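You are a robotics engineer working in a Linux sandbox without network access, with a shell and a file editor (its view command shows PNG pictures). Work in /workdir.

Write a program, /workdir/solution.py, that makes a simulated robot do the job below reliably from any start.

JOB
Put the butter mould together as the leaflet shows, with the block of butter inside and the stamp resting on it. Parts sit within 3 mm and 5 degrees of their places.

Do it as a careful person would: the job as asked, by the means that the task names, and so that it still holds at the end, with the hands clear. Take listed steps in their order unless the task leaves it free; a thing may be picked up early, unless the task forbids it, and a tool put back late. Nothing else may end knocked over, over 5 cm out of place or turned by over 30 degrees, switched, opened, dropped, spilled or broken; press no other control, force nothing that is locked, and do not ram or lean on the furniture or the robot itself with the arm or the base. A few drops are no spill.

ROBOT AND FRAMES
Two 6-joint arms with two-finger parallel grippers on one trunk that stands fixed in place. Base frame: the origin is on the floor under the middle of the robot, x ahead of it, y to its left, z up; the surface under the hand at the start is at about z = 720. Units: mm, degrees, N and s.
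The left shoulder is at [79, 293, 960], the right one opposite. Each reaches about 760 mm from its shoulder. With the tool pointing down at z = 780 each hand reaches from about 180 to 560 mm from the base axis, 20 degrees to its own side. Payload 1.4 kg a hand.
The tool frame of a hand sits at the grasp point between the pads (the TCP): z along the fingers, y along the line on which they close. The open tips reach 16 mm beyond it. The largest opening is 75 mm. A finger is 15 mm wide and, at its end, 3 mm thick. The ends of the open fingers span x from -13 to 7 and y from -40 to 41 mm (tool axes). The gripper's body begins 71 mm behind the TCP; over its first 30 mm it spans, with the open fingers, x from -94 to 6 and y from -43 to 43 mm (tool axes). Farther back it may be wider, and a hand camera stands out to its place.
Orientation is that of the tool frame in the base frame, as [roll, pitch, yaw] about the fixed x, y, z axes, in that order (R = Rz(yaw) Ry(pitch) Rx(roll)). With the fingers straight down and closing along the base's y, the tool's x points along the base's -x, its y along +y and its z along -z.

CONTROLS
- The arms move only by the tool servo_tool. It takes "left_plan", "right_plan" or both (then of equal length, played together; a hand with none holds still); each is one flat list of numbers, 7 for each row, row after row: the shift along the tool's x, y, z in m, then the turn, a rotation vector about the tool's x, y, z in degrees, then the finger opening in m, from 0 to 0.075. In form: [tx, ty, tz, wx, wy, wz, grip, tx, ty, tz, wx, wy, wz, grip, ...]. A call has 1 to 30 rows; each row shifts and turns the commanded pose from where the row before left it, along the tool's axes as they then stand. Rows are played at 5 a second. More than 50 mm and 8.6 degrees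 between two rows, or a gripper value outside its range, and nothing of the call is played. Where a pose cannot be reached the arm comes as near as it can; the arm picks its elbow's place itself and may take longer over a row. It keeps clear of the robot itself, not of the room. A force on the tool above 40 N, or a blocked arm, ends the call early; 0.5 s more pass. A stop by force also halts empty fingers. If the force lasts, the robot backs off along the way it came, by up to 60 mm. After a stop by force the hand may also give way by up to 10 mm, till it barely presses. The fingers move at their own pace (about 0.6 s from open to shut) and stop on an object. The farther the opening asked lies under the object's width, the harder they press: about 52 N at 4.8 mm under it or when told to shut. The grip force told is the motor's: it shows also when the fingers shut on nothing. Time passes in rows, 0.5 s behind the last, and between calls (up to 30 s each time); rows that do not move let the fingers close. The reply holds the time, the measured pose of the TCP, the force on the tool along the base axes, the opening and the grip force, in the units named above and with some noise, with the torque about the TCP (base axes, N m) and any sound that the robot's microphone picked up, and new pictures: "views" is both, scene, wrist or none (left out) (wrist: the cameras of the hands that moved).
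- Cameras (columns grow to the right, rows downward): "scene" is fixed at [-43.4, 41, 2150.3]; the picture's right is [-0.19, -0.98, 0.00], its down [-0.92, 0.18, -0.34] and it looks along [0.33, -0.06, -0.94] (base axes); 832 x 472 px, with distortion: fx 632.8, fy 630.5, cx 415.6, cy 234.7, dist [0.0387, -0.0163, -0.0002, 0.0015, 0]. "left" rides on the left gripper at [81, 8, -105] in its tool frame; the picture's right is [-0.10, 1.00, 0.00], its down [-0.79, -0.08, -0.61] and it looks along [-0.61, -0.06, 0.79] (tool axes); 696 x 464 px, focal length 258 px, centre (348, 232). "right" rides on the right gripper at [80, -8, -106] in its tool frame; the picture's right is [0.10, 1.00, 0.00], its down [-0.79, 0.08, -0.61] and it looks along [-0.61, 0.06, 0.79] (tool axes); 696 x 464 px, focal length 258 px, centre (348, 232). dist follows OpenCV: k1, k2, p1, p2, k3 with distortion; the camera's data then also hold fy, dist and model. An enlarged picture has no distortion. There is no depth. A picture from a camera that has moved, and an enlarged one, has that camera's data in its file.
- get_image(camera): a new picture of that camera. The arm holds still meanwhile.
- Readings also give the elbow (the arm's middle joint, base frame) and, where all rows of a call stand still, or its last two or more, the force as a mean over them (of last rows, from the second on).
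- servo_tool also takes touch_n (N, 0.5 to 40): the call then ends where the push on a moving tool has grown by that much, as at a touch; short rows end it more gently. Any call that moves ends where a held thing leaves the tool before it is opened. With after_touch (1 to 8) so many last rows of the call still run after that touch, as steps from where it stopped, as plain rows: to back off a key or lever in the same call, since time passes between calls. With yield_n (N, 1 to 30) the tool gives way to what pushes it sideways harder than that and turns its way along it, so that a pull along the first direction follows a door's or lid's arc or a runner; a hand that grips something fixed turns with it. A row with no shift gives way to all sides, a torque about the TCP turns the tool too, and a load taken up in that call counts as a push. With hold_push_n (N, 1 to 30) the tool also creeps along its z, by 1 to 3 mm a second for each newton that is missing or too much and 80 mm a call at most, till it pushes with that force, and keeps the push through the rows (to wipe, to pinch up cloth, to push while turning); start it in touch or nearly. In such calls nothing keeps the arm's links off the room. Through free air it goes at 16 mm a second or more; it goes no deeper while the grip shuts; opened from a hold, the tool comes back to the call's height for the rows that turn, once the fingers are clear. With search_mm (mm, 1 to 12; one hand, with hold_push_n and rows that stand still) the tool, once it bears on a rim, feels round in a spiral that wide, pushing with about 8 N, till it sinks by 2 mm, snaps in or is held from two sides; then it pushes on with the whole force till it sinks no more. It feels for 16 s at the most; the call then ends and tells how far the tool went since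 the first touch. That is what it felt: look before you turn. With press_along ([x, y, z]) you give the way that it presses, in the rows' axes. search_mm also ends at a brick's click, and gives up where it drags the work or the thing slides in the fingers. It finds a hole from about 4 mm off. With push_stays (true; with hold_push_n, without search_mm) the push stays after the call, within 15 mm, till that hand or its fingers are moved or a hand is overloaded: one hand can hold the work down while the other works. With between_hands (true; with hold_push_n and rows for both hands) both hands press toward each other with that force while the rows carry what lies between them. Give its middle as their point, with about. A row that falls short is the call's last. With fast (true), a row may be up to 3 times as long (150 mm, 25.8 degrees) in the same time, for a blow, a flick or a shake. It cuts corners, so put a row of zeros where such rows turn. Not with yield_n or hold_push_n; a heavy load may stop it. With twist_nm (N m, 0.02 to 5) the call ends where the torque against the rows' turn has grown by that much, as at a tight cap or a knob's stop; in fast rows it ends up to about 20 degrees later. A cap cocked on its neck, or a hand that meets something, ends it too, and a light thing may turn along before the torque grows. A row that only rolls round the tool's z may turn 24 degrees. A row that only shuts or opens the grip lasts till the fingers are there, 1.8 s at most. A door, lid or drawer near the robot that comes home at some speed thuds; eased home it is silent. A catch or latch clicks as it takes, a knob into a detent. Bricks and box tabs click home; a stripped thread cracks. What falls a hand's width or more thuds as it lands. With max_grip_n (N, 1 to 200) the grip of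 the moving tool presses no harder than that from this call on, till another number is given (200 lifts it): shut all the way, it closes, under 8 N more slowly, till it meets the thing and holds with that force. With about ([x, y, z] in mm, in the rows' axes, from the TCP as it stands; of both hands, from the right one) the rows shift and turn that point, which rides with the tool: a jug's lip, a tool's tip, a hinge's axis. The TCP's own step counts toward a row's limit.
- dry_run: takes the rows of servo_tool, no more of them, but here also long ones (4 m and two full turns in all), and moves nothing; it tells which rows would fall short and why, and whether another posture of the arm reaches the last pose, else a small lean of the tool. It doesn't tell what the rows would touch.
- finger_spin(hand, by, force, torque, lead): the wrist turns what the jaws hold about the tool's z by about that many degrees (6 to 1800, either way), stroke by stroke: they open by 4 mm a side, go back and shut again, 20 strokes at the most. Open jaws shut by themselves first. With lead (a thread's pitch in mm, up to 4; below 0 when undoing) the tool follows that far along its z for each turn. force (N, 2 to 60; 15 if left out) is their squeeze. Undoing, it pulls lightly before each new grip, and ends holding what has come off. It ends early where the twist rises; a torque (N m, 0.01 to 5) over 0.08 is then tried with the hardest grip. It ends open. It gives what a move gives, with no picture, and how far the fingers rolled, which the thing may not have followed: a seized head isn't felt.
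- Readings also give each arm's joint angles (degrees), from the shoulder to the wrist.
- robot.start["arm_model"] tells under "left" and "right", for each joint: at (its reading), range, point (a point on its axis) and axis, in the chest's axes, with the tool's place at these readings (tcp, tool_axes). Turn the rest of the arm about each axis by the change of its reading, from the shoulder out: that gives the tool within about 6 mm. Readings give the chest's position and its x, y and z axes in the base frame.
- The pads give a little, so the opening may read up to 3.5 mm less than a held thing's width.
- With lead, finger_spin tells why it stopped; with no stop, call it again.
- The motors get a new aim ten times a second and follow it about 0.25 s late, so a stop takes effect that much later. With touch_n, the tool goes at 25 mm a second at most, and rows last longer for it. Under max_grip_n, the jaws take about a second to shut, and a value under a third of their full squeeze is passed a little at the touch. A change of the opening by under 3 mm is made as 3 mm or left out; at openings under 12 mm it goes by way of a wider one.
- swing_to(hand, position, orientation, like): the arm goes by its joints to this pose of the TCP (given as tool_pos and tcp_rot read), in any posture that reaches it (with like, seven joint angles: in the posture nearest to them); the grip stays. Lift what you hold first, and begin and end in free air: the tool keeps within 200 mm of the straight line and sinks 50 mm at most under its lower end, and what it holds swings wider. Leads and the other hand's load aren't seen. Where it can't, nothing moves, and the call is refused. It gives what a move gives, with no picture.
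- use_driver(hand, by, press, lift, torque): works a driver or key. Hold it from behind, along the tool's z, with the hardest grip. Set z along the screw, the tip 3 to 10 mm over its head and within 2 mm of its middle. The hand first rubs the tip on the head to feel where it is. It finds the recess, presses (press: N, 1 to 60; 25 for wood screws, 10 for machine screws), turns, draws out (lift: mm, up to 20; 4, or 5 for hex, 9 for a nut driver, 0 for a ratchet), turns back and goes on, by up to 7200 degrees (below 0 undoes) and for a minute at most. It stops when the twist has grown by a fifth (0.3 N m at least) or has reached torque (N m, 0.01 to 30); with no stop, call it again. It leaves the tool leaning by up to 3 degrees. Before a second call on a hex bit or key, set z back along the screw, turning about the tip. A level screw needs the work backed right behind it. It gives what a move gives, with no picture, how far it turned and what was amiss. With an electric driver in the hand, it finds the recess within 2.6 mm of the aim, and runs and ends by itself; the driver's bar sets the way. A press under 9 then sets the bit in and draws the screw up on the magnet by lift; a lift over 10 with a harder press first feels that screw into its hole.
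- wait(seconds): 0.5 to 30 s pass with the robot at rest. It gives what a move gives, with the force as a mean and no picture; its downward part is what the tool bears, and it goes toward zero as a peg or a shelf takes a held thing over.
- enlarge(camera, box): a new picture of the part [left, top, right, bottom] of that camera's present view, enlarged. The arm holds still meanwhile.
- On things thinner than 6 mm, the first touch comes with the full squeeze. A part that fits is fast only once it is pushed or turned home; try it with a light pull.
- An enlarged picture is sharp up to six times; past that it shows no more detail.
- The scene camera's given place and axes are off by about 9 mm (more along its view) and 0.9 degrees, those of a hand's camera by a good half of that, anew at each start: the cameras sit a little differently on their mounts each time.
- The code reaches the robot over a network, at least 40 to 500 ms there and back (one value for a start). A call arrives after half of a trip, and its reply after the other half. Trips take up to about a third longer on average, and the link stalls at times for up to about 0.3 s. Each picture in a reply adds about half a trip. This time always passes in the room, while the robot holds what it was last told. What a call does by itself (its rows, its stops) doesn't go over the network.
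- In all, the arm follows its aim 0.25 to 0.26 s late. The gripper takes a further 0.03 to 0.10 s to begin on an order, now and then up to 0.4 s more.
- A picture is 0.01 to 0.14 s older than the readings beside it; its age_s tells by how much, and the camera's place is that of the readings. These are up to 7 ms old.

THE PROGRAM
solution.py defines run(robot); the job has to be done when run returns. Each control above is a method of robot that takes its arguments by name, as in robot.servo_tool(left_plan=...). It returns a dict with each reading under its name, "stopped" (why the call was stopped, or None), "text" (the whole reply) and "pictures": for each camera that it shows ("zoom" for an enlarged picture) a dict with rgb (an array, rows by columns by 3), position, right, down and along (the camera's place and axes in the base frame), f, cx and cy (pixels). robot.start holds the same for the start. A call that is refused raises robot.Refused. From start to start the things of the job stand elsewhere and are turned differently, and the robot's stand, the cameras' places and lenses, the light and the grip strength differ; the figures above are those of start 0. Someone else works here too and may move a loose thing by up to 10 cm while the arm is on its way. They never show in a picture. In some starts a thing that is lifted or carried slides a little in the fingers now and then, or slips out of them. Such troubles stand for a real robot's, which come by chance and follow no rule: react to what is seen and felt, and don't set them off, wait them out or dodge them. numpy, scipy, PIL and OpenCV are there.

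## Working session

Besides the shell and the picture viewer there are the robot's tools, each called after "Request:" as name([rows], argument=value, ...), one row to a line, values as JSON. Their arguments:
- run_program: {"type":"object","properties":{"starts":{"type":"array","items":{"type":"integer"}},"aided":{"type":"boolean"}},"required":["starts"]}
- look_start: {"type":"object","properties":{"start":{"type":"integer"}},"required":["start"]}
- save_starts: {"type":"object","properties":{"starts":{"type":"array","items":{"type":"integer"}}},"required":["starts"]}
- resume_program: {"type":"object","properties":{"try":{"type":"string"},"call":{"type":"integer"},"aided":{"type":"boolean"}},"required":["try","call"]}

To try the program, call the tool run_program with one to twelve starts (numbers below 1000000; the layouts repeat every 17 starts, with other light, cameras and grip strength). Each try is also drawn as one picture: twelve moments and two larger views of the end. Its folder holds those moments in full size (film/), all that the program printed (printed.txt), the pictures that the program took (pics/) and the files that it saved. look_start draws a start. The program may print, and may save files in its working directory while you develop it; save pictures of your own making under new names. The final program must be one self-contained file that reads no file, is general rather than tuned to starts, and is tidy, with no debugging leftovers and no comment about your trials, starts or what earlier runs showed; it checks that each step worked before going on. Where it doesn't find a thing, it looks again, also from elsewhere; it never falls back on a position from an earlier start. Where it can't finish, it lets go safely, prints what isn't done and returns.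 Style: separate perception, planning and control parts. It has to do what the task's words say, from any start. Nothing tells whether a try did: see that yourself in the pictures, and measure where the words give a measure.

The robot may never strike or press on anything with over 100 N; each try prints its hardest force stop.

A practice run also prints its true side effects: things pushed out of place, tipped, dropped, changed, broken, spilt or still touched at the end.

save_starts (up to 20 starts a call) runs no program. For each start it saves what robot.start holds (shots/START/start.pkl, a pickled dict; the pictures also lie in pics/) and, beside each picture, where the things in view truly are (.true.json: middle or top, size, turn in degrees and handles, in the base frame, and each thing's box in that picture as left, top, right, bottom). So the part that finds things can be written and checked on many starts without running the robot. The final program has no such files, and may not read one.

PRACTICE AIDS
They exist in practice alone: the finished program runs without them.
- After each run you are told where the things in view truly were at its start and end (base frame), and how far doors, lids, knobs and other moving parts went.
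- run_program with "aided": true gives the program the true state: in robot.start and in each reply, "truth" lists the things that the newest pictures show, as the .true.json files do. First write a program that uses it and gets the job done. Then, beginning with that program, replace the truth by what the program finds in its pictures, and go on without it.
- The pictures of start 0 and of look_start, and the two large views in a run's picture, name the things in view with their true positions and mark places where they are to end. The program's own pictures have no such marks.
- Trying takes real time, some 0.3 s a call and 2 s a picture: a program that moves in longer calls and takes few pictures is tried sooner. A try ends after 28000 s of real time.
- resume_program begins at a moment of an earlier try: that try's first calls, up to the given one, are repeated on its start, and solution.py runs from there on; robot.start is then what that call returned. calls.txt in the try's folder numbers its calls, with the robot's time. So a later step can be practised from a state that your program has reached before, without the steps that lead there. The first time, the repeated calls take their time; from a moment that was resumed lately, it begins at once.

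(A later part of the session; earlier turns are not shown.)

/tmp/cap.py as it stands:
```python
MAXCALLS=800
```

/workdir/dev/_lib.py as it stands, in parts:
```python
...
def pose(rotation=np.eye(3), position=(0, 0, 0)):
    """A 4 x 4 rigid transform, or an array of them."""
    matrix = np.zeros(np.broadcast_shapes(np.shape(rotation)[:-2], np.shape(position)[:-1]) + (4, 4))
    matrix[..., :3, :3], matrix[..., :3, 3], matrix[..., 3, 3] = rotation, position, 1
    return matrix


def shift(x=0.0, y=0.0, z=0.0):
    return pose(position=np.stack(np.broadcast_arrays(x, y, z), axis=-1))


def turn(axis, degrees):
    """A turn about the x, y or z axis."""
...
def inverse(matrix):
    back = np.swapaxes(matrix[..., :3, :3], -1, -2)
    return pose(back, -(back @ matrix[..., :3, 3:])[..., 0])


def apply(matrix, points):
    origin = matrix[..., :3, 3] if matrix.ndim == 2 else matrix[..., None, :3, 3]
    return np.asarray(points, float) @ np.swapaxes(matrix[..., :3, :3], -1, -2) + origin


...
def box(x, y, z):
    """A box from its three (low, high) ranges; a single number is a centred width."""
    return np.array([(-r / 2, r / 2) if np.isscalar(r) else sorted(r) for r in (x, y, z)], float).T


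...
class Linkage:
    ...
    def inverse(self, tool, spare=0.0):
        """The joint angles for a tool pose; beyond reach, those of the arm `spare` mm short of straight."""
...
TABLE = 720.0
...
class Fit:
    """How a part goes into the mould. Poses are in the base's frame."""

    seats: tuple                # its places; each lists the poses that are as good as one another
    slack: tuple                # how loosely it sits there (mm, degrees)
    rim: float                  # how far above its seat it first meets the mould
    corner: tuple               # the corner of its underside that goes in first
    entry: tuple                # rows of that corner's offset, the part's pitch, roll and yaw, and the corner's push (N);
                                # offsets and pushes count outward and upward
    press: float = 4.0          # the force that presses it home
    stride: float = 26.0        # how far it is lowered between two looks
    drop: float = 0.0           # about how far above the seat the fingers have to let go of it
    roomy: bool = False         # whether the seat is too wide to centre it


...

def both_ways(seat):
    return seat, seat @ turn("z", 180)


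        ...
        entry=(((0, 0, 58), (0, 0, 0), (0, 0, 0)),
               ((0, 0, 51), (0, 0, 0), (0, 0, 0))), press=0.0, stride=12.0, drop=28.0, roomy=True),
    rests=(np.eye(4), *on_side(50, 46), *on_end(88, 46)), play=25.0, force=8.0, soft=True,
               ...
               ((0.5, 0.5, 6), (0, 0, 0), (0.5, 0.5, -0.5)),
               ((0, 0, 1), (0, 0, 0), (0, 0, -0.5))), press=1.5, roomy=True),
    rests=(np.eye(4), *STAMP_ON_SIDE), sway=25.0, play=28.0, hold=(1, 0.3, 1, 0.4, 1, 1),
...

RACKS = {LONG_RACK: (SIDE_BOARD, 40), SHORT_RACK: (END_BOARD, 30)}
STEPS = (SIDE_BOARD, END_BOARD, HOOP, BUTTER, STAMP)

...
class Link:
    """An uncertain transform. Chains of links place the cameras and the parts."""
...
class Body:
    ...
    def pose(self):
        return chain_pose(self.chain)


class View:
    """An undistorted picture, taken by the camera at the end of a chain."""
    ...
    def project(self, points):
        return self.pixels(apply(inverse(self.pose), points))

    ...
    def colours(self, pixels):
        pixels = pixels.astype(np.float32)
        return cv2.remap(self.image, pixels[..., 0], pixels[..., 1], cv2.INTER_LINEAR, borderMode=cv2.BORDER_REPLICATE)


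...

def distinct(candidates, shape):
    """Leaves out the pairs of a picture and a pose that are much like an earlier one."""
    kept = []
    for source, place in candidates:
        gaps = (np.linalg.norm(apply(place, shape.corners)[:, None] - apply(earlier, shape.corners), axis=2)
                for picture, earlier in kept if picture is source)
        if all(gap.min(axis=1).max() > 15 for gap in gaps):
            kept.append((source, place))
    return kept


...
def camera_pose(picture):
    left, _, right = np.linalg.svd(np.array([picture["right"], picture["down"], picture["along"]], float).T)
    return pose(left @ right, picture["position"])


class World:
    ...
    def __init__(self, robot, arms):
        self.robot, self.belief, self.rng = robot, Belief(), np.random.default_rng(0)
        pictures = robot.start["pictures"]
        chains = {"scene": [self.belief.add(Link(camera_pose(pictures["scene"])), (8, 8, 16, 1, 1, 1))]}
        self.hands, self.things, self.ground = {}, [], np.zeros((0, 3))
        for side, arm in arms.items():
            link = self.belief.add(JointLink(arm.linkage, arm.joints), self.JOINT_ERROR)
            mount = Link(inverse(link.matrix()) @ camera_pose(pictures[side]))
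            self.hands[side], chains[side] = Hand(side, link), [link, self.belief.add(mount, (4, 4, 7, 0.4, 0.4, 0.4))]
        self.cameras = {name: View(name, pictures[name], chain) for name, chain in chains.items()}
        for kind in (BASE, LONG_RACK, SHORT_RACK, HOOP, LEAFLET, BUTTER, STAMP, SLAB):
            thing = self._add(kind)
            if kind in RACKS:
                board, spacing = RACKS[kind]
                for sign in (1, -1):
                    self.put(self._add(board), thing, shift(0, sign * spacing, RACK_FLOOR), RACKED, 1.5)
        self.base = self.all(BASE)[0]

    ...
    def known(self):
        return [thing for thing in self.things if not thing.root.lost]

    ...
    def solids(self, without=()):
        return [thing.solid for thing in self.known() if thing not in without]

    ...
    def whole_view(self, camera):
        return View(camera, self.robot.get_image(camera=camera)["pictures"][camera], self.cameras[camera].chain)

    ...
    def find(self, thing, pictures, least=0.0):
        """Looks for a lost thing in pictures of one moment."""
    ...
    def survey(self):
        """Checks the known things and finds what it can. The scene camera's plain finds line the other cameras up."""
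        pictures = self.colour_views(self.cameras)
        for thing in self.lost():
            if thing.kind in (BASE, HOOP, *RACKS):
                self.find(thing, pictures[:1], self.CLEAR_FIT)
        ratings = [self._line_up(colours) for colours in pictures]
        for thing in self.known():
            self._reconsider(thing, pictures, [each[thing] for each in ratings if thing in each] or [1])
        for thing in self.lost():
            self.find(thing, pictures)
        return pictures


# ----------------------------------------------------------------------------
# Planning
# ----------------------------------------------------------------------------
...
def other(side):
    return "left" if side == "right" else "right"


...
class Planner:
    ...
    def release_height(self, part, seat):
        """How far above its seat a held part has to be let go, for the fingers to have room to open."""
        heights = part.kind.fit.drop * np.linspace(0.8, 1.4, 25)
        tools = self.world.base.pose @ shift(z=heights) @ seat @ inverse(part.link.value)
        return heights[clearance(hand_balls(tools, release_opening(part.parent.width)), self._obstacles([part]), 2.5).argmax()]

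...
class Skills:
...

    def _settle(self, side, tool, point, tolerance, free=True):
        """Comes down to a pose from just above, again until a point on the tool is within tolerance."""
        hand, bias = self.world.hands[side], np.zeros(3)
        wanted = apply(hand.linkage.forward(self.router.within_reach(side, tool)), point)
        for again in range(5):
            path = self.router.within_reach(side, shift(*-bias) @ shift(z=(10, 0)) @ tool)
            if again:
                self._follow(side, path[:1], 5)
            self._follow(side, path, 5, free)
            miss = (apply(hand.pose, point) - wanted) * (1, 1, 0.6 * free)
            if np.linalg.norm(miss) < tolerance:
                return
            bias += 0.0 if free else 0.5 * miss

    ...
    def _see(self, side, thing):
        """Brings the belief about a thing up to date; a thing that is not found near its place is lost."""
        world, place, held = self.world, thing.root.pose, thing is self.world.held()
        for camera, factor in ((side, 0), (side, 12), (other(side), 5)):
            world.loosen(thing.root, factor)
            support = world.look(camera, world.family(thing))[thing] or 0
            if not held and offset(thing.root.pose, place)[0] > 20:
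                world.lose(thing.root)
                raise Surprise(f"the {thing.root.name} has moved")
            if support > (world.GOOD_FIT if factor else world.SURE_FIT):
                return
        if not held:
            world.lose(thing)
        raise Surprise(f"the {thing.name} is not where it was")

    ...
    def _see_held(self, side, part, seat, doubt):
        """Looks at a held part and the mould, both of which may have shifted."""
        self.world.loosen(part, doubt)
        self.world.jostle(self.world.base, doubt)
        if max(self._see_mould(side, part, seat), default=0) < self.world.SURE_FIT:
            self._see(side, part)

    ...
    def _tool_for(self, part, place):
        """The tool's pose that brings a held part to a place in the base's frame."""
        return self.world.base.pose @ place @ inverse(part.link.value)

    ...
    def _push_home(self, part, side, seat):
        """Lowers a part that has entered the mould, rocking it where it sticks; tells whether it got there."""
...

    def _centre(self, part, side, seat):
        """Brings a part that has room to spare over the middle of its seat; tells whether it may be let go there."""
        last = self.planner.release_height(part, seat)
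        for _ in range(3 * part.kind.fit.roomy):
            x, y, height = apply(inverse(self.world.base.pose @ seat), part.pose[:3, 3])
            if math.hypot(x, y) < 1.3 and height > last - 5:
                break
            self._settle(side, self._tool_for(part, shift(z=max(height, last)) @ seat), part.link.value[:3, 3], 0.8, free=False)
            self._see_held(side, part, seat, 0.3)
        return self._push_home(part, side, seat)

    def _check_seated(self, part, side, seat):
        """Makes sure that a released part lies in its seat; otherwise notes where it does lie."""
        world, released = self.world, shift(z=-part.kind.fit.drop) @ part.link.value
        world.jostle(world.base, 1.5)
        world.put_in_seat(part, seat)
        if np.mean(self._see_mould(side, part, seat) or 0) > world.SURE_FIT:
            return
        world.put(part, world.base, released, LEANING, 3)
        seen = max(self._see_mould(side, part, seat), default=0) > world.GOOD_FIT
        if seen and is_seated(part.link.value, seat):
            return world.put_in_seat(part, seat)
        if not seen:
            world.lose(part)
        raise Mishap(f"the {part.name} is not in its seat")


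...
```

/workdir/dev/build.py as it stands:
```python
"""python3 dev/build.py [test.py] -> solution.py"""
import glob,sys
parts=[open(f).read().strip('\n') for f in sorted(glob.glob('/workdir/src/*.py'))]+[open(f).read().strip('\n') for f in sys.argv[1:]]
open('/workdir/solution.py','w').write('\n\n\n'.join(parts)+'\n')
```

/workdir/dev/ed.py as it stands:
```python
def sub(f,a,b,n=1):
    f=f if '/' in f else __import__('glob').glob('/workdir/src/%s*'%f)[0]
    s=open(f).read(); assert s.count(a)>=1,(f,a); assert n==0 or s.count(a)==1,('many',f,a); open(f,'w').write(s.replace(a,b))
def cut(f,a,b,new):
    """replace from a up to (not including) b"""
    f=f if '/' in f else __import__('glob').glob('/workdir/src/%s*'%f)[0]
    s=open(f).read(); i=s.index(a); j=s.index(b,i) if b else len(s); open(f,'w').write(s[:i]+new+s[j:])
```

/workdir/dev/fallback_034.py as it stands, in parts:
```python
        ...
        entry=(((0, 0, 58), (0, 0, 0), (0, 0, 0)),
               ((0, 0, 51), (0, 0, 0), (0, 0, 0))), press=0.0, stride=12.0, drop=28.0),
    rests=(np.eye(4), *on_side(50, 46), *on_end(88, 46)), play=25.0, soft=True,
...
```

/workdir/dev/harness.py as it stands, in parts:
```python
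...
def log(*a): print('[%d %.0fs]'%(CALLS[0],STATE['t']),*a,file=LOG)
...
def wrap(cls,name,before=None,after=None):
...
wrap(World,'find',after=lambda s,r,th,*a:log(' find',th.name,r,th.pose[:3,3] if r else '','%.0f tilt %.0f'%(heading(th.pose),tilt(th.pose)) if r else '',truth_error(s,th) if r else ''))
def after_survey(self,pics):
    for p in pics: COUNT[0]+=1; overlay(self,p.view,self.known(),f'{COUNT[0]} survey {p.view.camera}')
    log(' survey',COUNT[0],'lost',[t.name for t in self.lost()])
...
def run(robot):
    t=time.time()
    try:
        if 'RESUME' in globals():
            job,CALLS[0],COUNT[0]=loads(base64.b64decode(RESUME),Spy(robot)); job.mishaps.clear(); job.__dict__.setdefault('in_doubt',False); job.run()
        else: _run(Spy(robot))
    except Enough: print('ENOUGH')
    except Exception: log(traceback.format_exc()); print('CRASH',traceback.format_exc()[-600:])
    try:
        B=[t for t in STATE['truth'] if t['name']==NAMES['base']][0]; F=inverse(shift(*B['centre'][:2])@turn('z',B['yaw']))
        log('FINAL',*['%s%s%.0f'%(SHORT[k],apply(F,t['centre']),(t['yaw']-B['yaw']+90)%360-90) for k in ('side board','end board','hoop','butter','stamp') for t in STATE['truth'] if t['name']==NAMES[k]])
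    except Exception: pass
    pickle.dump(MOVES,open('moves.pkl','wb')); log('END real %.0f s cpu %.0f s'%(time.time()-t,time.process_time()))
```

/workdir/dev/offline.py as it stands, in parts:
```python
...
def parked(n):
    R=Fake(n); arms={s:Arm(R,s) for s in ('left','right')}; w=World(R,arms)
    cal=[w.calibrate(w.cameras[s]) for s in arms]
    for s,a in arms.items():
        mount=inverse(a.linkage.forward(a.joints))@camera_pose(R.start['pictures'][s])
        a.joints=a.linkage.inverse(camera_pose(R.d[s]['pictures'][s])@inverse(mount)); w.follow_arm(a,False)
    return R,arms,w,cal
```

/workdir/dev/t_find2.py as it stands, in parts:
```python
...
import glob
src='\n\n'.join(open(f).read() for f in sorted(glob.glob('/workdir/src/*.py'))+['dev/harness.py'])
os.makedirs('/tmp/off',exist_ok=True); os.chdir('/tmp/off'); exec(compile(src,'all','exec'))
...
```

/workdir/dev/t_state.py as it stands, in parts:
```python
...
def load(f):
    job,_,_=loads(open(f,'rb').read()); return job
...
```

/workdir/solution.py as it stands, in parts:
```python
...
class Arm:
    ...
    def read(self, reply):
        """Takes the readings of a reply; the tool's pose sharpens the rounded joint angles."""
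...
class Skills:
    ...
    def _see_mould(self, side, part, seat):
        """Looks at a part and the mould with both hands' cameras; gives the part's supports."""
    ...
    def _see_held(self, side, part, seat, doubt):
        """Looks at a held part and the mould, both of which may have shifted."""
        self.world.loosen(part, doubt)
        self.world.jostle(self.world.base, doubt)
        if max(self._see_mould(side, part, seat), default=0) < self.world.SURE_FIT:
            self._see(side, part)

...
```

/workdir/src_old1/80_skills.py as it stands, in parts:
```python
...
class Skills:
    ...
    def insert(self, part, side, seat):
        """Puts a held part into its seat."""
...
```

```bash
cd /workdir && python3 - <<'E'
import sys; sys.path.insert(0,'dev')
from ed import *
# looking
sub('80','''        for camera, factor in ((side, 0), (side, 12), (other(side), 5)):
''','''        for camera, factor, enough in ((side, 0, world.SURE_FIT), (side, 12, world.GOOD_FIT),
                                       (other(side), 5, world.GOOD_FIT if held else world.SURE_FIT)):
''')
sub('80',"if support > (world.GOOD_FIT if factor else world.SURE_FIT):","if support > enough:")
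# centring
sub('80',"def _settle(self, side, tool, point, tolerance, free=True):","def _settle(self, side, tool, point, tolerance, free=True, lift=10.0):")
sub('80',"shift(z=(10, 0)) @ tool)","shift(z=(lift, 0)) @ tool)")
cut('80',"    def _centre(self","    def _check_seated",'''    def _centre(self, part, side, seat):
        """Brings a part that has room to spare over the middle of its seat; tells whether it may be let go there."""
        fit, last = part.kind.fit, self.planner.release_height(part, seat)
        for tolerance in (1.2, 1.5, 1.8, 2.1) if fit.drop else ():
            x, y, height = apply(inverse(self.world.base.pose @ seat), part.pose[:3, 3])
            if math.hypot(x, y) < tolerance and height > last - 5:
                break
            self._settle(side, self._tool_for(part, shift(z=last) @ seat), part.link.value[:3, 3], tolerance,
                         lift=min(fit.rim - last - 4, 10))
            self._see_held(side, part, seat, 0.3)
        return self._push_home(part, side, seat)

''')
sub('26','''    drop: float = 0.0           # about how far above the seat the fingers have to let go of it
    roomy: bool = False         # whether the seat is too wide to centre it
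''','''    drop: float = 0.0           # where the seat is too wide to guide it: about how far above that it is centred and let go
''')
sub('26',"drop=28.0, roomy=True)","drop=28.0)")
sub('26',"((0, 0, 1), (0, 0, 0), (0, 0, -0.5))), press=1.5, roomy=True),","((0, 0, 4), (0, 0, 0), (0, 0, 0))), press=0.5, drop=4.0),")
# pail
sub('26','''def both_ways(seat):''','''def drum(radius, heights):
    """Boxes that together are about round."""
    return [box(2 * radius * math.cos(angle), 2 * radius * math.sin(angle), heights) for angle in np.radians(range(15, 90, 15))]


def both_ways(seat):''')
sub('26','''
RACKS = {''','''PAIL = np.array(drum(70, (0, 70)) + drum(98, (70, 150)))
PAIL_RIM = 78.0, 140.0      # its radius and its height

RACKS = {''')
sub('35','''def distinct(candidates, shape):''','''def pail_place(view):
    """Where the whey pail most likely stands: the share of its blue rim that shows, and its pose."""
    red, _, blue = np.moveaxis(view.image / (view.image.mean(axis=2, keepdims=True) + 20), 2, 0)
    blueness, (radius, height) = np.pad(blue - red, 1, constant_values=np.nan), PAIL_RIM
    spots = np.mgrid[200:1100:6, -1000:1000:6, TABLE:TABLE + 1].reshape(3, -1).T

    def ring(size):
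        points = spots[:, None] + apply(turn("z", np.arange(0, 360, 10)), (size, 0, height))
        cells = np.clip(view.project(points) + 1.5, 0, view.size + 1).astype(int)
        return blueness[cells[..., 1], cells[..., 0]]

    contrast = ring(radius) - np.maximum(np.maximum(ring(radius - 14), ring(radius + 14)), -0.1)
    shares = np.nan_to_num(np.clip(10 * contrast, -1, 1)).mean(axis=1)
    return shares.max(), shift(*spots[shares.argmax()])


def distinct(candidates, shape):''')
sub('40',"self.hands, self.things, self.ground = {}, [], np.zeros((0, 3))","self.hands, self.things, self.fixtures, self.ground = {}, [], [], np.zeros((0, 3))")
sub('40',"return [thing.solid for thing in self.known() if thing not in without]","return [thing.solid for thing in self.known() if thing not in without] + self.fixtures")
sub('40','''            self.find(thing, pictures)
        return pictures
''','''            self.find(thing, pictures)
        share, place = max((pail_place(colours.view) for colours in pictures), key=lambda pair: pair[0])
        if share > 0.2:
            self.fixtures = [(place, PAIL)]
        return pictures
''')
E
cat > dev/t_pail.py <<'E'
from offline import *
for n in range(17,34):
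    R,arms,w,cal=parked(n); t=time.time()
    print(n%17,[(c[0],round(float(s),2),p[:2,3].tolist()) for c in w.cameras for s,p in [pail_place(w.whole_view(c))]],'%.1fs'%(time.time()-t))
E
cd dev; python3 t_pail.py; grep -n "survey()" ../src/*.py
```

```text
../src/90_job.py:85:        world.survey()
../src/90_job.py:90:                world.survey()Traceback (most recent call last):
  File "/workdir/dev/t_pail.py", line 4, in <module>
    print(n%17,[(c[0],round(float(s),2),p[:2,3].tolist()) for c in w.cameras for s,p in [pail_place(w.whole_view(c))]],'%.1fs'%(time.time()-t))
                                                                                         ~~~~~~~~~~^^^^^^^^^^^^^^^^^
  File "/workdir/dev/_lib.py", line 1027, in pail_place
    contrast = ring(radius) - np.maximum(np.maximum(ring(radius - 14), ring(radius + 14)), -0.1)
               ~~~~^^^^^^^^
  File "/workdir/dev/_lib.py", line 1023, in ring
    points = spots[:, None] + apply(turn("z", np.arange(0, 360, 10)), (size, 0, height))
             ~~~~~~~~~~~~~~~^~~~~~~~~~~~~~~~~~~~~~~~~~~~~~~~~~~~~~~~~~~~~~~~~~~~~~~~~~~~
ValueError: operands could not be broadcast together with shapes (50100,1,3) (36,36,3) 
```

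```bash
cd /workdir && python3 - <<'E'
import sys; sys.path.insert(0,'dev')
from ed import *
sub('35','''apply(turn("z", np.arange(0, 360, 10)), (size, 0, height))''','''(turn("z", np.arange(0, 360, 10)) @ shift(size, 0, height))[:, :3, 3]''')
sub('35',"np.maximum(np.maximum(ring(radius - 14), ring(radius + 14)), -0.1)","np.maximum(ring(radius - 14), ring(radius + 14))")
sub('40',"""            self.fixtures = [(place, PAIL)]
        return pictures
""","""            self.fixtures = [(place, PAIL)]
""")
E
grep -n "survey" dev/*.py | head; cd dev; python3 t_pail.py
```

```text
dev/_lib.py:1476:    def survey(self):
dev/_lib.py:2552:        world.survey()
dev/_lib.py:2557:                world.survey()
dev/colours.py:7:    d=pickle.load(open(glob.glob(f'/workdir/runs/01[23]_start{s}/survey.pkl')[0],'rb'))
dev/fallback_034.py:1401:    def survey(self):
dev/fallback_034.py:2269:        world.survey()
dev/fallback_034.py:2274:                world.survey()
dev/fallback_039.py:1438:    def survey(self):
dev/fallback_039.py:2478:        world.survey()
dev/fallback_039.py:2483:                world.survey()
0 [('s', 0.64, [878.0, -556.0]), ('l', 0.12, [344.0, 602.0]), ('r', 0.12, [254.0, -298.0])] 0.9s
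1 [('s', 1.0, [878.0, -496.0]), ('l', 0.22, [866.0, -538.0]), ('r', 0.2, [854.0, -490.0])] 0.8s
2 [('s', 0.73, [482.0, -640.0]), ('l', 0.13, [764.0, 980.0]), ('r', 0.64, [482.0, -640.0])] 0.9s
3 [('s', 0.48, [854.0, -484.0]), ('l', 0.12, [668.0, -904.0]), ('r', 0.14, [902.0, -478.0])] 0.8s
4 [('s', 1.0, [866.0, -472.0]), ('l', 0.1, [584.0, 98.0]), ('r', 0.12, [290.0, 50.0])] 0.8s
5 [('s', 0.54, [872.0, -430.0]), ('l', 0.18, [632.0, 140.0]), ('r', 0.25, [872.0, -418.0])] 0.8s
6 [('s', 1.0, [806.0, -514.0]), ('l', 0.11, [452.0, 314.0]), ('r', 0.1, [860.0, -508.0])] 0.8s
7 [('s', 1.0, [884.0, -472.0]), ('l', 0.16, [368.0, 446.0]), ('r', 0.1, [422.0, -358.0])] 0.8s
8 [('s', 0.96, [824.0, -622.0]), ('l', 0.12, [464.0, 554.0]), ('r', 0.15, [818.0, -628.0])] 0.8s
9 [('s', 0.54, [818.0, -622.0]), ('l', 0.13, [542.0, 182.0]), ('r', 0.12, [470.0, -682.0])] 0.9s
10 [('s', 1.0, [860.0, -544.0]), ('l', 0.13, [284.0, 260.0]), ('r', 0.12, [434.0, -658.0])] 0.8s
11 [('s', 0.06, [428.0, 380.0]), ('l', 0.14, [230.0, 254.0]), ('r', 0.16, [218.0, -394.0])] 0.8s
12 [('s', 0.64, [704.0, -544.0]), ('l', 0.16, [446.0, -238.0]), ('r', 0.13, [230.0, 38.0])] 0.8s
13 [('s', 0.07, [464.0, -586.0]), ('l', 0.23, [572.0, 200.0]), ('r', 0.1, [554.0, 116.0])] 0.8s
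14 [('s', 0.56, [866.0, -598.0]), ('l', 0.13, [740.0, 236.0]), ('r', 0.18, [320.0, 62.0])] 0.8s
15 [('s', 1.0, [890.0, -538.0]), ('l', 0.14, [878.0, -586.0]), ('r', 0.27, [842.0, -538.0])] 0.9s
16 [('s', 1.0, [848.0, -622.0]), ('l', 0.11, [350.0, 560.0]), ('r', 0.09, [506.0, -28.0])] 0.9s
```

```bash
cd /workdir && cat > dev/t_pail.py <<'E'
from offline import *
import json,multiprocessing as mp
def one(f):
    p=json.load(open(f[:-3]+'json')); p['rgb']=cv2.imread(f)[...,::-1]
    s,pl=pail_place(View('x',p,[Link(camera_pose(p))])); return f,float(s),pl[:2,3]
fs=[f for r in ('039','044','048') for c in ('scene','left','right') for f in glob.glob(f'/workdir/runs/{r}_*/pics/*_{c}.png')]
R=mp.Pool(4).map(one,fs); print(len(R))
bad=sorted([r for r in R if r[2][1]>-380 or np.hypot(*r[2])<750],key=lambda r:-r[1])
for r in bad[:8]: print(r[0][14:],round(r[1],2),r[2])
good=[r[1] for r in R if 'scene' in r[0]]; print(np.percentile(good,[0,5,10,20,50]).round(2).tolist())
E
cd dev; nproc; cat $(ls ../runs/048_start200/pics/*scene.json | head -1) | head -c 600; python3 t_pail.py
```

```text
2
{"position": [161.3, -238.6, 1794.2], "right": [0.2887, -0.9574, 0.0], "down": [-0.9068, -0.2734, -0.3209], "along": [0.3072, 0.0926, -0.9471], "f": 488.4, "cx": 415.6, "cy": 234.7, "fy": 486.5, "dist": [0.0387, -0.0163, -0.0002, 0.0015, 0], "model": "radial", "age_s": 0.024}543
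044_start124/pics/000_left.png 0.25 [ 866. -376.]
044_start124/pics/007_left.png 0.24 [542. 314.]
044_start123/pics/343_right.png 0.19 [ 428. -112.]
044_start129/pics/383_right.png 0.18 [878. -34.]
044_start124/pics/204_right.png 0.18 [314. 116.]
044_start129/pics/497_right.png 0.18 [ 644. -184.]
044_start121/pics/377_left.png 0.18 [518. -82.]
039_start107/pics/000_right.png 0.18 [536.   2.]
[0.05, 0.07, 0.15, 0.38, 0.99]
```

```bash
cd /workdir && python3 - <<'E'
import sys; sys.path.insert(0,'dev')
from ed import *
sub('40',"if share > 0.2:","if share > 0.35:")
sub('dev/harness.py',"""def after_survey(self,pics):
    for p in pics:""","""wrap(World,'colour_views',after=lambda s,r,c:STATE.update(pics=r))
def after_survey(self,r):
    log(' pail',[f[0][:2,3] for f in self.fixtures])
    for p in STATE['pics']:""")
sub('dev/harness.py',"job.__dict__.setdefault('in_doubt',False);","job.world.__dict__.setdefault('fixtures',[]);")
E
grep -B7 -A12 "hoop left" runs/048_start211/log.txt | cut -c1-150 | grep -v "look 1[0-9][0-9] . B"; grep -B22 -A12 "end board is not where" runs/048_start208/log.txt | cut -c1-150
```

```text
[247 465s]    look 102 r H=0.96 
[249 467s]    look 103 r H=0.93 
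[254 477s]    look 104 r H=0.91 
[258 482s]    look 105 r H=0.85 
[258 482s]  taken, width 11.2 N 50.8 in hand [ 0.1 -0.8  0.5 -0.  -0.3  0.2]
[258 482s]  > deliver
[259 484s] STOP servo_tool stopped in row 5 (right hand): the held thing left the tool; the commanded pose is now the measured one []
[259 484s] MISHAP the hoop left the fingers in travel
[259 484s]  > rise
[259 484s]  > rise
[266 493s]  find hoop False   
[266 493s]      ratings s0
[269 493s]    look 109 s H=1.00 
[269 493s]    look 110 l H=0.96 
[269 493s]    look 111 r H=0.89 
[269 493s]    look 112 s H=1.00 
[269 493s]    look 113 l H=0.95 
[229 466s]    look 89 l B=0.76 S=0.98 S=0.98 E=0.90 E=0.94 
[230 466s]    look 90 r B=0.99 S=0.97 S=0.91 E=0.71 E=0.80 
[230 466s]   REL [ 5.2  0.2 38.1 -0.2 -0.2  0.3] base [481.   15.1] -9.4
[230 466s]  > _feel_along
[232 471s]    look 91 l B=0.75 S=0.99 S=0.98 E=0.92 E=0.96 
[233 471s]    look 92 r B=0.99 S=0.96 S=0.86 E=0.96 E=1.00 
[233 471s]   REL [ 3.6  0.4  9.1 -0.6 -1.2 -1.3] base [481.3  15.6] -9.6
[233 471s]  > _feel_along
[235 475s]    look 93 l B=0.77 S=0.99 S=0.95 E=0.95 E=0.94 
[236 475s]    look 94 r B=0.23 S=0.96 S=0.95 E=0.89 E=0.89 
[236 475s]   REL [ 3.6  2.3  4.9  1.1 -0.3 -0.8] base [481.7  15.4] -9.4
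[236 475s]  > _feel_along
[238 479s]    look 95 l B=0.77 S=0.98 S=0.95 E=0.85 E=0.97 
[239 479s]    look 96 r B=0.98 S=0.96 S=0.83 E=0.96 E=0.95 
[239 479s]   REL [ 2.5  1.   5.2  0.  -0.8 -0.4] base [481.5  14.8] -9.5
[239 479s]  > _feel_along
[243 499s]    look 97 l B=0.80 S=1.00 S=0.95 E=0.99 E=- 
[244 499s]    look 98 r B=1.00 S=0.99 S=0.90 E=1.00 E=- 
[244 499s]   REL [-0.3  0.8  0.   0.5 -0.2 -0.2] base [481.9  15.3] -9.4
[245 499s]    look 99 r E=- 
[246 499s]    look 100 r E=- 
[247 499s]    look 101 l E=- 
[247 499s] MISHAP the end board is not where it was in _feel_along
[247 499s]  > rise
[247 499s]  > rise
[248 508s] === ONWARD end board right cost 0.6  SEAT [52.  0.]
[248 508s]  > deliver
[250 510s]    look 102 l B=0.76 S=1.00 S=0.99 E=0.99 E=0.95 
[251 510s]    look 103 r B=1.00 S=0.99 S=0.96 E=1.00 E=1.00 
[251 510s]   REL [-2.1 -7.9 91.7 -1.7  0.1  0.7] base [483.2  15.9] -9.1
[251 510s]  > _land
[256 530s]    look 104 l B=0.75 S=1.00 S=0.97 E=0.95 E=0.79 
[257 530s]    look 105 r B=1.00 S=1.00 S=1.00 E=0.97 E=0.89 
[257 530s]   REL [ 0.2  4.5 76.5 12.2  8.3 -0.9] base [483.3  16.5] -9.1
[263 542s]    look 106 l B=0.75 S=0.99 S=0.98 E=0.95 E=0.78 
```

```bash
cd /workdir && python3 - <<'E'
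import sys; sys.path.insert(0,'dev')
from ed import *
sub('80',"if max(self._see_mould(side, part, seat), default=0) < self.world.SURE_FIT:","if max(self._see_mould(side, part, seat), default=1) < self.world.SURE_FIT:")
E
python3 dev/build.py dev/harness.py /tmp/cap.py; python3 -c "import ast;ast.parse(open('solution.py').read())"
```

```text
(no output)
```

Request:
run_program(starts=[200,212,213,214,215,216,218,219,220,221,223,234])

```text
start 200: the program ran to its end; ended at 980 s after 510 calls; force stops 0; side effects: none; picture: runs/049_start200/film.png
truly, at the start (base frame, mm): butter mould base middle [529.0, -204.0, 731.0], turned -48.0 degrees; grooved side board middle [761.0, -21.0, 763.0], turned -162.0 degrees; dark end board middle [549.0, 64.0, 758.0], turned -148.0 degrees; grooved side board middle [736.0, 55.0, 763.0], turned -162.0 degrees; dark end board middle [600.0, 96.0, 758.0], turned -148.0 degrees; mould hoop middle [352.0, -561.0, 728.0], turned -72.0 degrees; block of cold butter middle [297.0, -120.0, 743.0], turned 67.0 degrees; butter stamp middle [392.0, -395.0, 749.0], turned -153.0 degrees; butter slab middle [271.0, -273.0, 725.0], turned -130.0 degrees; short board rack middle [575.0, 80.0, 732.0], turned -58.0 degrees
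truly, at the end (base frame, mm): butter mould base middle [533.0, -130.0, 731.0], turned 31.0 degrees; grooved side board middle [550.0, -159.0, 767.0], turned -149.0 degrees; dark end board middle [577.0, -103.0, 772.0], turned -149.0 degrees; grooved side board middle [516.0, -101.0, 767.0], turned 31.0 degrees; dark end board middle [487.0, -156.0, 772.0], turned -149.0 degrees; mould hoop middle [534.0, -130.0, 794.0], turned -149.0 degrees; block of cold butter middle [533.0, -130.0, 765.0], turned 30.0 degrees; butter stamp middle [532.0, -129.0, 817.0], turned -149.0 degrees; butter slab middle [271.0, -273.0, 725.0], turned -130.0 degrees
The mould is put together.

start 212: the program ran to its end; ended at 1069 s after 519 calls; force stops 0; side effects: none; picture: runs/049_start212/film.png
truly, at the start (base frame, mm): butter mould base middle [520.0, -124.0, 731.0], turned -4.0 degrees; grooved side board middle [676.0, 82.0, 763.0], turned -95.0 degrees; dark end board middle [442.0, 158.0, 758.0], turned -121.0 degrees; grooved side board middle [596.0, 89.0, 763.0], turned -95.0 degrees; dark end board middle [473.0, 210.0, 758.0], turned -121.0 degrees; mould hoop middle [586.0, -418.0, 728.0], turned 45.0 degrees; block of cold butter middle [340.0, -141.0, 743.0], turned -116.0 degrees; butter stamp middle [350.0, -525.0, 749.0], turned -88.0 degrees; butter slab middle [378.0, -327.0, 725.0], turned -94.0 degrees; short board rack middle [458.0, 184.0, 732.0], turned -31.0 degrees; long board rack middle [636.0, 86.0, 732.0], turned -95.0 degrees
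truly, at the end (base frame, mm): butter mould base middle [517.0, -122.0, 731.0], turned -4.0 degrees; grooved side board middle [519.0, -89.0, 767.0], turned -4.0 degrees; dark end board middle [465.0, -120.0, 772.0], turned 176.0 degrees; grooved side board middle [514.0, -156.0, 767.0], turned 176.0 degrees; dark end board middle [569.0, -126.0, 772.0], turned -4.0 degrees; mould hoop middle [516.0, -122.0, 794.0], turned 176.0 degrees; block of cold butter middle [515.0, -121.0, 765.0], turned 176.0 degrees; butter stamp middle [518.0, -122.0, 817.0], turned -5.0 degrees; butter slab middle [378.0, -327.0, 725.0], turned -94.0 degrees; short board rack middle [459.0, 186.0, 732.0], turned -32.0 degrees
Planning anew: the side board left the fingers
Planning anew: the fingers did not close on the long rack
The mould is put together.

start 213: the program ran to its end; ended at 547 s after 328 calls; force stops 0; side effects: none; picture: runs/049_start213/film.png
truly, at the start (base frame, mm): butter mould base middle [534.0, -118.0, 731.0], turned -110.0 degrees; grooved side board middle [551.0, 132.0, 763.0], turned -101.0 degrees; dark end board middle [332.0, 141.0, 758.0], turned -76.0 degrees; grooved side board middle [472.0, 147.0, 763.0], turned -101.0 degrees; dark end board middle [318.0, 199.0, 758.0], turned -76.0 degrees; mould hoop middle [548.0, -475.0, 728.0], turned 31.0 degrees; block of cold butter middle [298.0, -286.0, 749.0], turned -85.0 degrees; butter stamp middle [364.0, -500.0, 749.0], turned 52.0 degrees; short board rack middle [325.0, 170.0, 732.0], turned 14.0 degrees; long board rack middle [511.0, 140.0, 732.0], turned -101.0 degrees; butter slab middle [368.0, -358.0, 725.0], turned -94.0 degrees
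truly, at the end (base frame, mm): butter mould base middle [383.0, -65.0, 731.0], turned -84.0 degrees; grooved side board middle [416.0, -62.0, 767.0], turned -84.0 degrees; dark end board middle [389.0, -117.0, 772.0], turned -84.0 degrees; grooved side board middle [350.0, -69.0, 767.0], turned 96.0 degrees; dark end board middle [378.0, -14.0, 772.0], turned -84.0 degrees; mould hoop middle [383.0, -66.0, 794.0], turned 96.0 degrees; block of cold butter middle [383.0, -64.0, 765.0], turned 96.0 degrees; butter stamp middle [383.0, -66.0, 817.0], turned 96.0 degrees; butter slab middle [368.0, -358.0, 725.0], turned -94.0 degrees; short board rack middle [324.0, 172.0, 732.0], turned 14.0 degrees; long board rack middle [510.0, 140.0, 732.0], turned -101.0 degrees
Planning anew: the side board lies otherwise than thought
The mould is put together.

start 214: the program ran to its end; ended at 587 s after 328 calls; force stops 0; side effects: none; picture: runs/049_start214/film.png
truly, at the start (base frame, mm): butter mould base middle [456.0, 2.0, 731.0], turned -119.0 degrees; grooved side board middle [535.0, 302.0, 763.0], turned -85.0 degrees; dark end board middle [351.0, 225.0, 758.0], turned -82.0 degrees; grooved side board middle [455.0, 296.0, 763.0], turned -85.0 degrees; dark end board middle [343.0, 284.0, 758.0], turned -82.0 degrees; mould hoop middle [490.0, -351.0, 728.0], turned 87.0 degrees; block of cold butter middle [346.0, -190.0, 753.0], turned 8.0 degrees; butter stamp middle [300.0, -522.0, 749.0], turned -165.0 degrees; short board rack middle [347.0, 255.0, 732.0], turned 8.0 degrees; long board rack middle [495.0, 299.0, 732.0], turned -85.0 degrees; butter slab middle [337.0, -236.0, 725.0], turned -89.0 degrees
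truly, at the end (base frame, mm): butter mould base middle [456.0, 2.0, 731.0], turned -119.0 degrees; grooved side board middle [485.0, -14.0, 767.0], turned -119.0 degrees; dark end board middle [480.0, 48.0, 772.0], turned -119.0 degrees; grooved side board middle [426.0, 18.0, 767.0], turned 61.0 degrees; dark end board middle [430.0, -44.0, 772.0], turned -119.0 degrees; mould hoop middle [456.0, 3.0, 794.0], turned 61.0 degrees; block of cold butter middle [456.0, 4.0, 765.0], turned 61.0 degrees; butter stamp middle [455.0, 2.0, 817.0], turned -119.0 degrees; short board rack middle [347.0, 255.0, 732.0], turned 8.0 degrees; butter slab middle [337.0, -236.0, 725.0], turned -89.0 degrees; long board rack middle [495.0, 299.0, 732.0], turned -85.0 degrees
Planning anew: the side board lies otherwise than thought
Planning anew: the hoop has moved
The mould is put together.

start 215: the program did not end by itself; ended at 509 s after 245 calls; force stops 0; side effects: none; picture: runs/049_start215/film.png
truly, at the start (base frame, mm): butter mould base middle [530.0, -119.0, 731.0], turned -121.0 degrees; grooved side board middle [691.0, 196.0, 763.0], turned -68.0 degrees; dark end board middle [497.0, 142.0, 758.0], turned -91.0 degrees; grooved side board middle [617.0, 165.0, 763.0], turned -68.0 degrees; dark end board middle [498.0, 202.0, 758.0], turned -91.0 degrees; mould hoop middle [605.0, -445.0, 728.0], turned -83.0 degrees; block of cold butter middle [359.0, -274.0, 743.0], turned 88.0 degrees; butter stamp middle [475.0, -516.0, 749.0], turned -91.0 degrees; butter slab middle [444.0, -338.0, 725.0], turned -92.0 degrees; short board rack middle [498.0, 172.0, 732.0], turned -1.0 degrees
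truly, at the end (base frame, mm): butter mould base middle [459.0, -59.0, 731.0], turned -107.0 degrees; grooved side board middle [426.0, -50.0, 767.0], turned 73.0 degrees; dark end board middle [473.0, -10.0, 772.0], turned -106.0 degrees; grooved side board middle [491.0, -70.0, 767.0], turned -107.0 degrees; dark end board middle [443.0, -109.0, 772.0], turned -106.0 degrees; mould hoop middle [580.0, -515.0, 728.0], turned -83.0 degrees; block of cold butter middle [359.0, -274.0, 743.0], turned 88.0 degrees; butter stamp middle [475.0, -516.0, 749.0], turned -91.0 degrees; butter slab middle [444.0, -338.0, 725.0], turned -92.0 degrees; short board rack middle [498.0, 174.0, 732.0], turned -1.0 degrees
Planning anew: the side board left the fingers
Planning anew: the hoop is not where it was

start 216: the program ran to its end; ended at 587 s after 312 calls; force stops 0; side effects: none; picture: runs/049_start216/film.png
truly, at the start (base frame, mm): butter mould base middle [511.0, -216.0, 731.0], turned 89.0 degrees; grooved side board middle [538.0, 210.0, 763.0], turned -101.0 degrees; dark end board middle [317.0, 173.0, 758.0], turned -58.0 degrees; grooved side board middle [460.0, 226.0, 763.0], turned -101.0 degrees; dark end board middle [285.0, 224.0, 758.0], turned -58.0 degrees; mould hoop middle [502.0, -475.0, 728.0], turned 33.0 degrees; block of cold butter middle [261.0, -68.0, 743.0], turned -81.0 degrees; butter stamp middle [286.0, -512.0, 749.0], turned -78.0 degrees; butter slab middle [283.0, -234.0, 725.0], turned -96.0 degrees; short board rack middle [301.0, 198.0, 732.0], turned 32.0 degrees; butter mould leaflet middle [738.0, -27.0, 853.0], turned -94.0 degrees; long board rack middle [499.0, 218.0, 732.0], turned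 -101.0 degrees
truly, at the end (base frame, mm): butter mould base middle [509.0, -216.0, 731.0], turned 88.0 degrees; grooved side board middle [476.0, -215.0, 767.0], turned 88.0 degrees; dark end board middle [510.0, -164.0, 772.0], turned -92.0 degrees; grooved side board middle [542.0, -217.0, 767.0], turned -92.0 degrees; dark end board middle [507.0, -268.0, 772.0], turned -92.0 degrees; mould hoop middle [509.0, -217.0, 794.0], turned 88.0 degrees; block of cold butter middle [509.0, -215.0, 765.0], turned -92.0 degrees; butter stamp middle [509.0, -218.0, 817.0], turned 87.0 degrees; butter slab middle [283.0, -234.0, 725.0], turned -96.0 degrees; short board rack middle [298.0, 204.0, 732.0], turned 33.0 degrees; long board rack middle [499.0, 218.0, 732.0], turned -102.0 degrees
The mould is put together.

start 218: the program ran to its end; ended at 752 s after 420 calls; force stops 0; side effects: none; picture: runs/049_start218/film.png
truly, at the start (base frame, mm): butter mould base middle [575.0, -62.0, 731.0], turned 54.0 degrees; grooved side board middle [592.0, 186.0, 763.0], turned -110.0 degrees; dark end board middle [395.0, 101.0, 758.0], turned -79.0 degrees; grooved side board middle [517.0, 214.0, 763.0], turned -110.0 degrees; dark end board middle [384.0, 160.0, 758.0], turned -79.0 degrees; mould hoop middle [594.0, -323.0, 728.0], turned 179.0 degrees; block of cold butter middle [392.0, -40.0, 743.0], turned 65.0 degrees; butter stamp middle [503.0, -532.0, 749.0], turned 71.0 degrees; short board rack middle [389.0, 131.0, 732.0], turned 11.0 degrees; long board rack middle [555.0, 200.0, 732.0], turned -110.0 degrees; butter slab middle [400.0, -303.0, 725.0], turned -91.0 degrees
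truly, at the end (base frame, mm): butter mould base middle [518.0, -87.0, 731.0], turned 70.0 degrees; grooved side board middle [549.0, -99.0, 767.0], turned -110.0 degrees; dark end board middle [499.0, -136.0, 772.0], turned -111.0 degrees; grooved side board middle [487.0, -75.0, 767.0], turned 70.0 degrees; dark end board middle [536.0, -38.0, 772.0], turned -110.0 degrees; mould hoop middle [518.0, -86.0, 794.0], turned -110.0 degrees; block of cold butter middle [518.0, -87.0, 765.0], turned 70.0 degrees; butter stamp middle [517.0, -87.0, 817.0], turned 69.0 degrees; butter slab middle [400.0, -303.0, 725.0], turned -91.0 degrees; short board rack middle [389.0, 131.0, 732.0], turned 11.0 degrees; long board rack middle [555.0, 196.0, 732.0], turned -113.0 degrees
The mould is put together.

start 219: the program ran to its end; ended at 835 s after 483 calls; force stops 0; side effects: none; picture: runs/049_start219/film.png
truly, at the start (base frame, mm): butter mould base middle [498.0, -53.0, 731.0], turned 150.0 degrees; grooved side board middle [554.0, 213.0, 763.0], turned -85.0 degrees; dark end board middle [392.0, 172.0, 758.0], turned -62.0 degrees; grooved side board middle [474.0, 207.0, 763.0], turned -85.0 degrees; dark end board middle [363.0, 225.0, 758.0], turned -62.0 degrees; mould hoop middle [614.0, -381.0, 728.0], turned -151.0 degrees; block of cold butter middle [439.0, -275.0, 750.0], turned 71.0 degrees; butter stamp middle [432.0, -431.0, 749.0], turned -18.0 degrees; butter slab middle [370.0, -298.0, 725.0], turned -86.0 degrees; short board rack middle [377.0, 198.0, 732.0], turned 28.0 degrees; long board rack middle [514.0, 210.0, 732.0], turned -85.0 degrees
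truly, at the end (base frame, mm): butter mould base middle [496.0, -52.0, 731.0], turned 150.0 degrees; grooved side board middle [479.0, -81.0, 767.0], turned 150.0 degrees; dark end board middle [540.0, -79.0, 772.0], turned -30.0 degrees; grooved side board middle [512.0, -23.0, 767.0], turned -30.0 degrees; dark end board middle [450.0, -26.0, 772.0], turned -30.0 degrees; mould hoop middle [496.0, -53.0, 794.0], turned -30.0 degrees; block of cold butter middle [493.0, -52.0, 765.0], turned -30.0 degrees; butter stamp middle [496.0, -52.0, 817.0], turned 150.0 degrees; butter slab middle [370.0, -298.0, 725.0], turned -86.0 degrees; short board rack middle [380.0, 194.0, 732.0], turned 28.0 degrees; long board rack middle [512.0, 210.0, 732.0], turned -85.0 degrees
Planning anew: the side board lies otherwise than thought
Planning anew: the side board left the fingers
Planning anew: the side board lies otherwise than thought
Planning anew: the stamp is not where it was
Planning anew: the stamp left the fingers
The mould is put together.

start 220: the program ran to its end; ended at 588 s after 340 calls; force stops 0; side effects: none; picture: runs/049_start220/film.png
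truly, at the start (base frame, mm): butter mould base middle [493.0, -63.0, 731.0], turned -30.0 degrees; grooved side board middle [589.0, 154.0, 763.0], turned -111.0 degrees; dark end board middle [410.0, 160.0, 758.0], turned -74.0 degrees; grooved side board middle [514.0, 183.0, 763.0], turned -111.0 degrees; dark end board middle [394.0, 218.0, 758.0], turned -74.0 degrees; mould hoop middle [674.0, -479.0, 728.0], turned -130.0 degrees; block of cold butter middle [475.0, -350.0, 750.0], turned -94.0 degrees; butter stamp middle [346.0, -473.0, 749.0], turned 97.0 degrees; short board rack middle [402.0, 189.0, 732.0], turned 16.0 degrees; butter slab middle [407.0, -323.0, 725.0], turned -83.0 degrees; long board rack middle [551.0, 168.0, 732.0], turned -111.0 degrees
truly, at the end (base frame, mm): butter mould base middle [489.0, -61.0, 731.0], turned -30.0 degrees; grooved side board middle [471.0, -90.0, 767.0], turned 150.0 degrees; dark end board middle [533.0, -88.0, 772.0], turned -30.0 degrees; grooved side board middle [505.0, -32.0, 767.0], turned -30.0 degrees; dark end board middle [442.0, -36.0, 772.0], turned -30.0 degrees; mould hoop middle [488.0, -61.0, 794.0], turned -30.0 degrees; block of cold butter middle [487.0, -60.0, 765.0], turned -30.0 degrees; butter stamp middle [488.0, -61.0, 817.0], turned 150.0 degrees; butter slab middle [407.0, -323.0, 725.0], turned -83.0 degrees; short board rack middle [402.0, 189.0, 732.0], turned 17.0 degrees; long board rack middle [546.0, 170.0, 732.0], turned -111.0 degrees
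Planning anew: the side board lies otherwise than thought
Planning anew: the butter is not where it was
The mould is put together.

start 221: the program ran to its end; ended at 608 s after 373 calls; force stops 0; side effects: none; picture: runs/049_start221/film.png
truly, at the start (base frame, mm): butter mould base middle [416.0, -8.0, 731.0], turned -6.0 degrees; grooved side board middle [656.0, 289.0, 763.0], turned -67.0 degrees; dark end board middle [369.0, 131.0, 758.0], turned -116.0 degrees; grooved side board middle [582.0, 258.0, 763.0], turned -67.0 degrees; dark end board middle [395.0, 185.0, 758.0], turned -116.0 degrees; mould hoop middle [563.0, -204.0, 728.0], turned -105.0 degrees; block of cold butter middle [334.0, -241.0, 753.0], turned 93.0 degrees; butter stamp middle [504.0, -473.0, 749.0], turned 121.0 degrees; short board rack middle [382.0, 158.0, 732.0], turned -26.0 degrees; butter slab middle [358.0, -213.0, 725.0], turned -100.0 degrees; long board rack middle [619.0, 273.0, 732.0], turned -67.0 degrees
truly, at the end (base frame, mm): butter mould base middle [416.0, -7.0, 731.0], turned -7.0 degrees; grooved side board middle [420.0, 26.0, 767.0], turned -7.0 degrees; dark end board middle [364.0, 0.0, 772.0], turned 173.0 degrees; grooved side board middle [412.0, -40.0, 767.0], turned 173.0 degrees; dark end board middle [467.0, -12.0, 772.0], turned 173.0 degrees; mould hoop middle [416.0, -7.0, 794.0], turned -7.0 degrees; block of cold butter middle [416.0, -6.0, 765.0], turned -7.0 degrees; butter stamp middle [414.0, -6.0, 817.0], turned 173.0 degrees; butter slab middle [358.0, -213.0, 725.0], turned -100.0 degrees; short board rack middle [382.0, 158.0, 732.0], turned -26.0 degrees; long board rack middle [618.0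, 273.0, 732.0], turned -67.0 degrees
Planning anew: the side board lies otherwise than thought
The mould is put together.

start 223: the program ran to its end; ended at 910 s after 455 calls; force stops 0; side effects: none; picture: runs/049_start223/film.png
truly, at the start (base frame, mm): butter mould base middle [629.0, -29.0, 731.0], turned -108.0 degrees; grooved side board middle [780.0, 175.0, 763.0], turned -167.0 degrees; dark end board middle [510.0, 117.0, 758.0], turned -97.0 degrees; grooved side board middle [762.0, 253.0, 763.0], turned -167.0 degrees; dark end board middle [517.0, 177.0, 758.0], turned -97.0 degrees; mould hoop middle [400.0, -368.0, 728.0], turned 131.0 degrees; block of cold butter middle [364.0, -94.0, 751.0], turned -41.0 degrees; butter stamp middle [207.0, -198.0, 749.0], turned -137.0 degrees; butter slab middle [328.0, -35.0, 725.0], turned -122.0 degrees; short board rack middle [513.0, 147.0, 732.0], turned -7.0 degrees
truly, at the end (base frame, mm): butter mould base middle [628.0, -29.0, 731.0], turned -108.0 degrees; grooved side board middle [660.0, -40.0, 767.0], turned -108.0 degrees; dark end board middle [612.0, -79.0, 772.0], turned -108.0 degrees; grooved side board middle [597.0, -18.0, 767.0], turned 72.0 degrees; dark end board middle [646.0, 21.0, 772.0], turned -108.0 degrees; mould hoop middle [628.0, -29.0, 794.0], turned 72.0 degrees; block of cold butter middle [628.0, -29.0, 765.0], turned 71.0 degrees; butter stamp middle [630.0, -28.0, 817.0], turned -108.0 degrees; whey pail middle [494.0, -639.0, 790.0], turned -131.0 degrees; short board rack middle [513.0, 147.0, 732.0], turned -6.0 degrees
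The mould is put together.

start 234: the program ran to its end; ended at 875 s after 458 calls; force stops 1, the hardest at 40 N; side effects: none; picture: runs/049_start234/film.png
truly, at the start (base frame, mm): butter mould base middle [529.0, -204.0, 731.0], turned -48.0 degrees; grooved side board middle [761.0, -21.0, 763.0], turned -162.0 degrees; dark end board middle [549.0, 64.0, 758.0], turned -148.0 degrees; grooved side board middle [736.0, 55.0, 763.0], turned -162.0 degrees; dark end board middle [600.0, 96.0, 758.0], turned -148.0 degrees; mould hoop middle [352.0, -561.0, 728.0], turned -72.0 degrees; block of cold butter middle [297.0, -120.0, 743.0], turned 67.0 degrees; butter stamp middle [392.0, -395.0, 749.0], turned -153.0 degrees; butter slab middle [271.0, -273.0, 725.0], turned -130.0 degrees; short board rack middle [575.0, 80.0, 732.0], turned -58.0 degrees
truly, at the end (base frame, mm): butter mould base middle [431.0, -125.0, 731.0], turned -97.0 degrees; grooved side board middle [464.0, -128.0, 767.0], turned -97.0 degrees; dark end board middle [437.0, -73.0, 772.0], turned -97.0 degrees; grooved side board middle [398.0, -120.0, 767.0], turned 83.0 degrees; dark end board middle [424.0, -176.0, 772.0], turned -97.0 degrees; mould hoop middle [431.0, -125.0, 794.0], turned -97.0 degrees; block of cold butter middle [430.0, -123.0, 765.0], turned 83.0 degrees; butter stamp middle [432.0, -125.0, 817.0], turned 82.0 degrees; butter slab middle [271.0, -273.0, 725.0], turned -130.0 degrees
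Planning anew: the base is not where it was
The mould is put together.
```

```bash
cd /workdir; tail -25 runs/049_start215/log.txt | cut -c1-200; cat runs/049_start215/printed.txt; tail -5 runs/049_start215/calls.txt; ls -la --time-style=full-iso runs/049_start215 | sort -k7 | tail -8; free -m
```

```text
[220 468s]  > _feel_along
[222 472s]    look 118 r B=0.95 S=0.97 S=0.99 E=- E=0.96 
[223 472s]    look 119 l B=0.53 S=0.86 S=1.00 E=- E=1.00 
[223 472s]   REL [ 3.  -1.  16.8 -0.5 -0.4 -0.5] base [459.5 -63.4] 73.2
[223 472s]  > _feel_along
[225 476s]    look 120 r B=0.96 S=0.98 S=1.00 E=- E=0.90 
[226 476s]    look 121 l B=0.77 S=0.94 S=1.00 E=- E=0.90 
[226 476s]   REL [-1.2 -0.7  1.4  0.1  1.3  0.1] base [459.7 -63.6] 73.2
[226 476s]  > push_home True
[226 476s]  > _centre
[226 476s]  > push_home True
[226 476s]  > let_go
[229 483s]  > _check_seated
[230 483s]    look 122 r B=0.91 S=0.98 S=1.00 E=0.91 E=0.92 
[231 483s]    look 123 l B=0.83 S=0.89 S=0.99 E=- E=0.70 
[231 483s]   REL [-0.2 -0.2 -0.   0.1 -0.  -0. ] base [459.7 -63.5] 73.2
[231 483s]  SEATED end board
[231 483s] === PLAN hoop right cost 4.1 [-73.1  -4.9  21.6  15.7 -15.7  89. ] SEAT [0. 0.]
[236 497s]    look 124 r H=0.96 
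[238 499s]    look 125 r H=0.13 
[239 499s]    look 126 r H=0.15 
[240 499s]    look 127 l H=0.39 
[240 499s] MISHAP the hoop is not where it was in take
[240 499s]  > rise
[240 499s]  > rise
Planning anew: the side board left the fingers
Planning anew: the hoop is not where it was
241 504.8 s servo_tool
242 508.4 s servo_tool
243 508.5 s get_image
244 508.9 s get_image
245 509.2 s get_image
-rw-r--r--   1 agent agent  457037 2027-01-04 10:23:27.846475543 +0000 fit_127.pkl
-rw-r--r--   1 agent agent   40940 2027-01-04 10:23:27.859695732 +0000 ov_127.jpg
-rw-r--r--   1 agent agent      91 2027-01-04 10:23:27.859695732 +0000 printed.txt
-rw-r--r--   1 agent agent   11154 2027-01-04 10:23:27.864395279 +0000 log.txt
-rw-r--r--   1 agent agent   85384 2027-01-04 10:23:27.864395279 +0000 state_240.pkl
drwxr-xr-x   2 agent agent   12288 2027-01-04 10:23:40.756335589 +0000 pics
drwxr-xr-x   2 agent agent    4096 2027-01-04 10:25:50.598482367 +0000 film
drwxr-xr-x   4 agent agent    4096 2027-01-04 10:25:50.674482371 +0000 .
               total        used        free      shared  buff/cache   available
Mem:            3984         332        3673          13         205        3652
Swap:              0           0           0
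```

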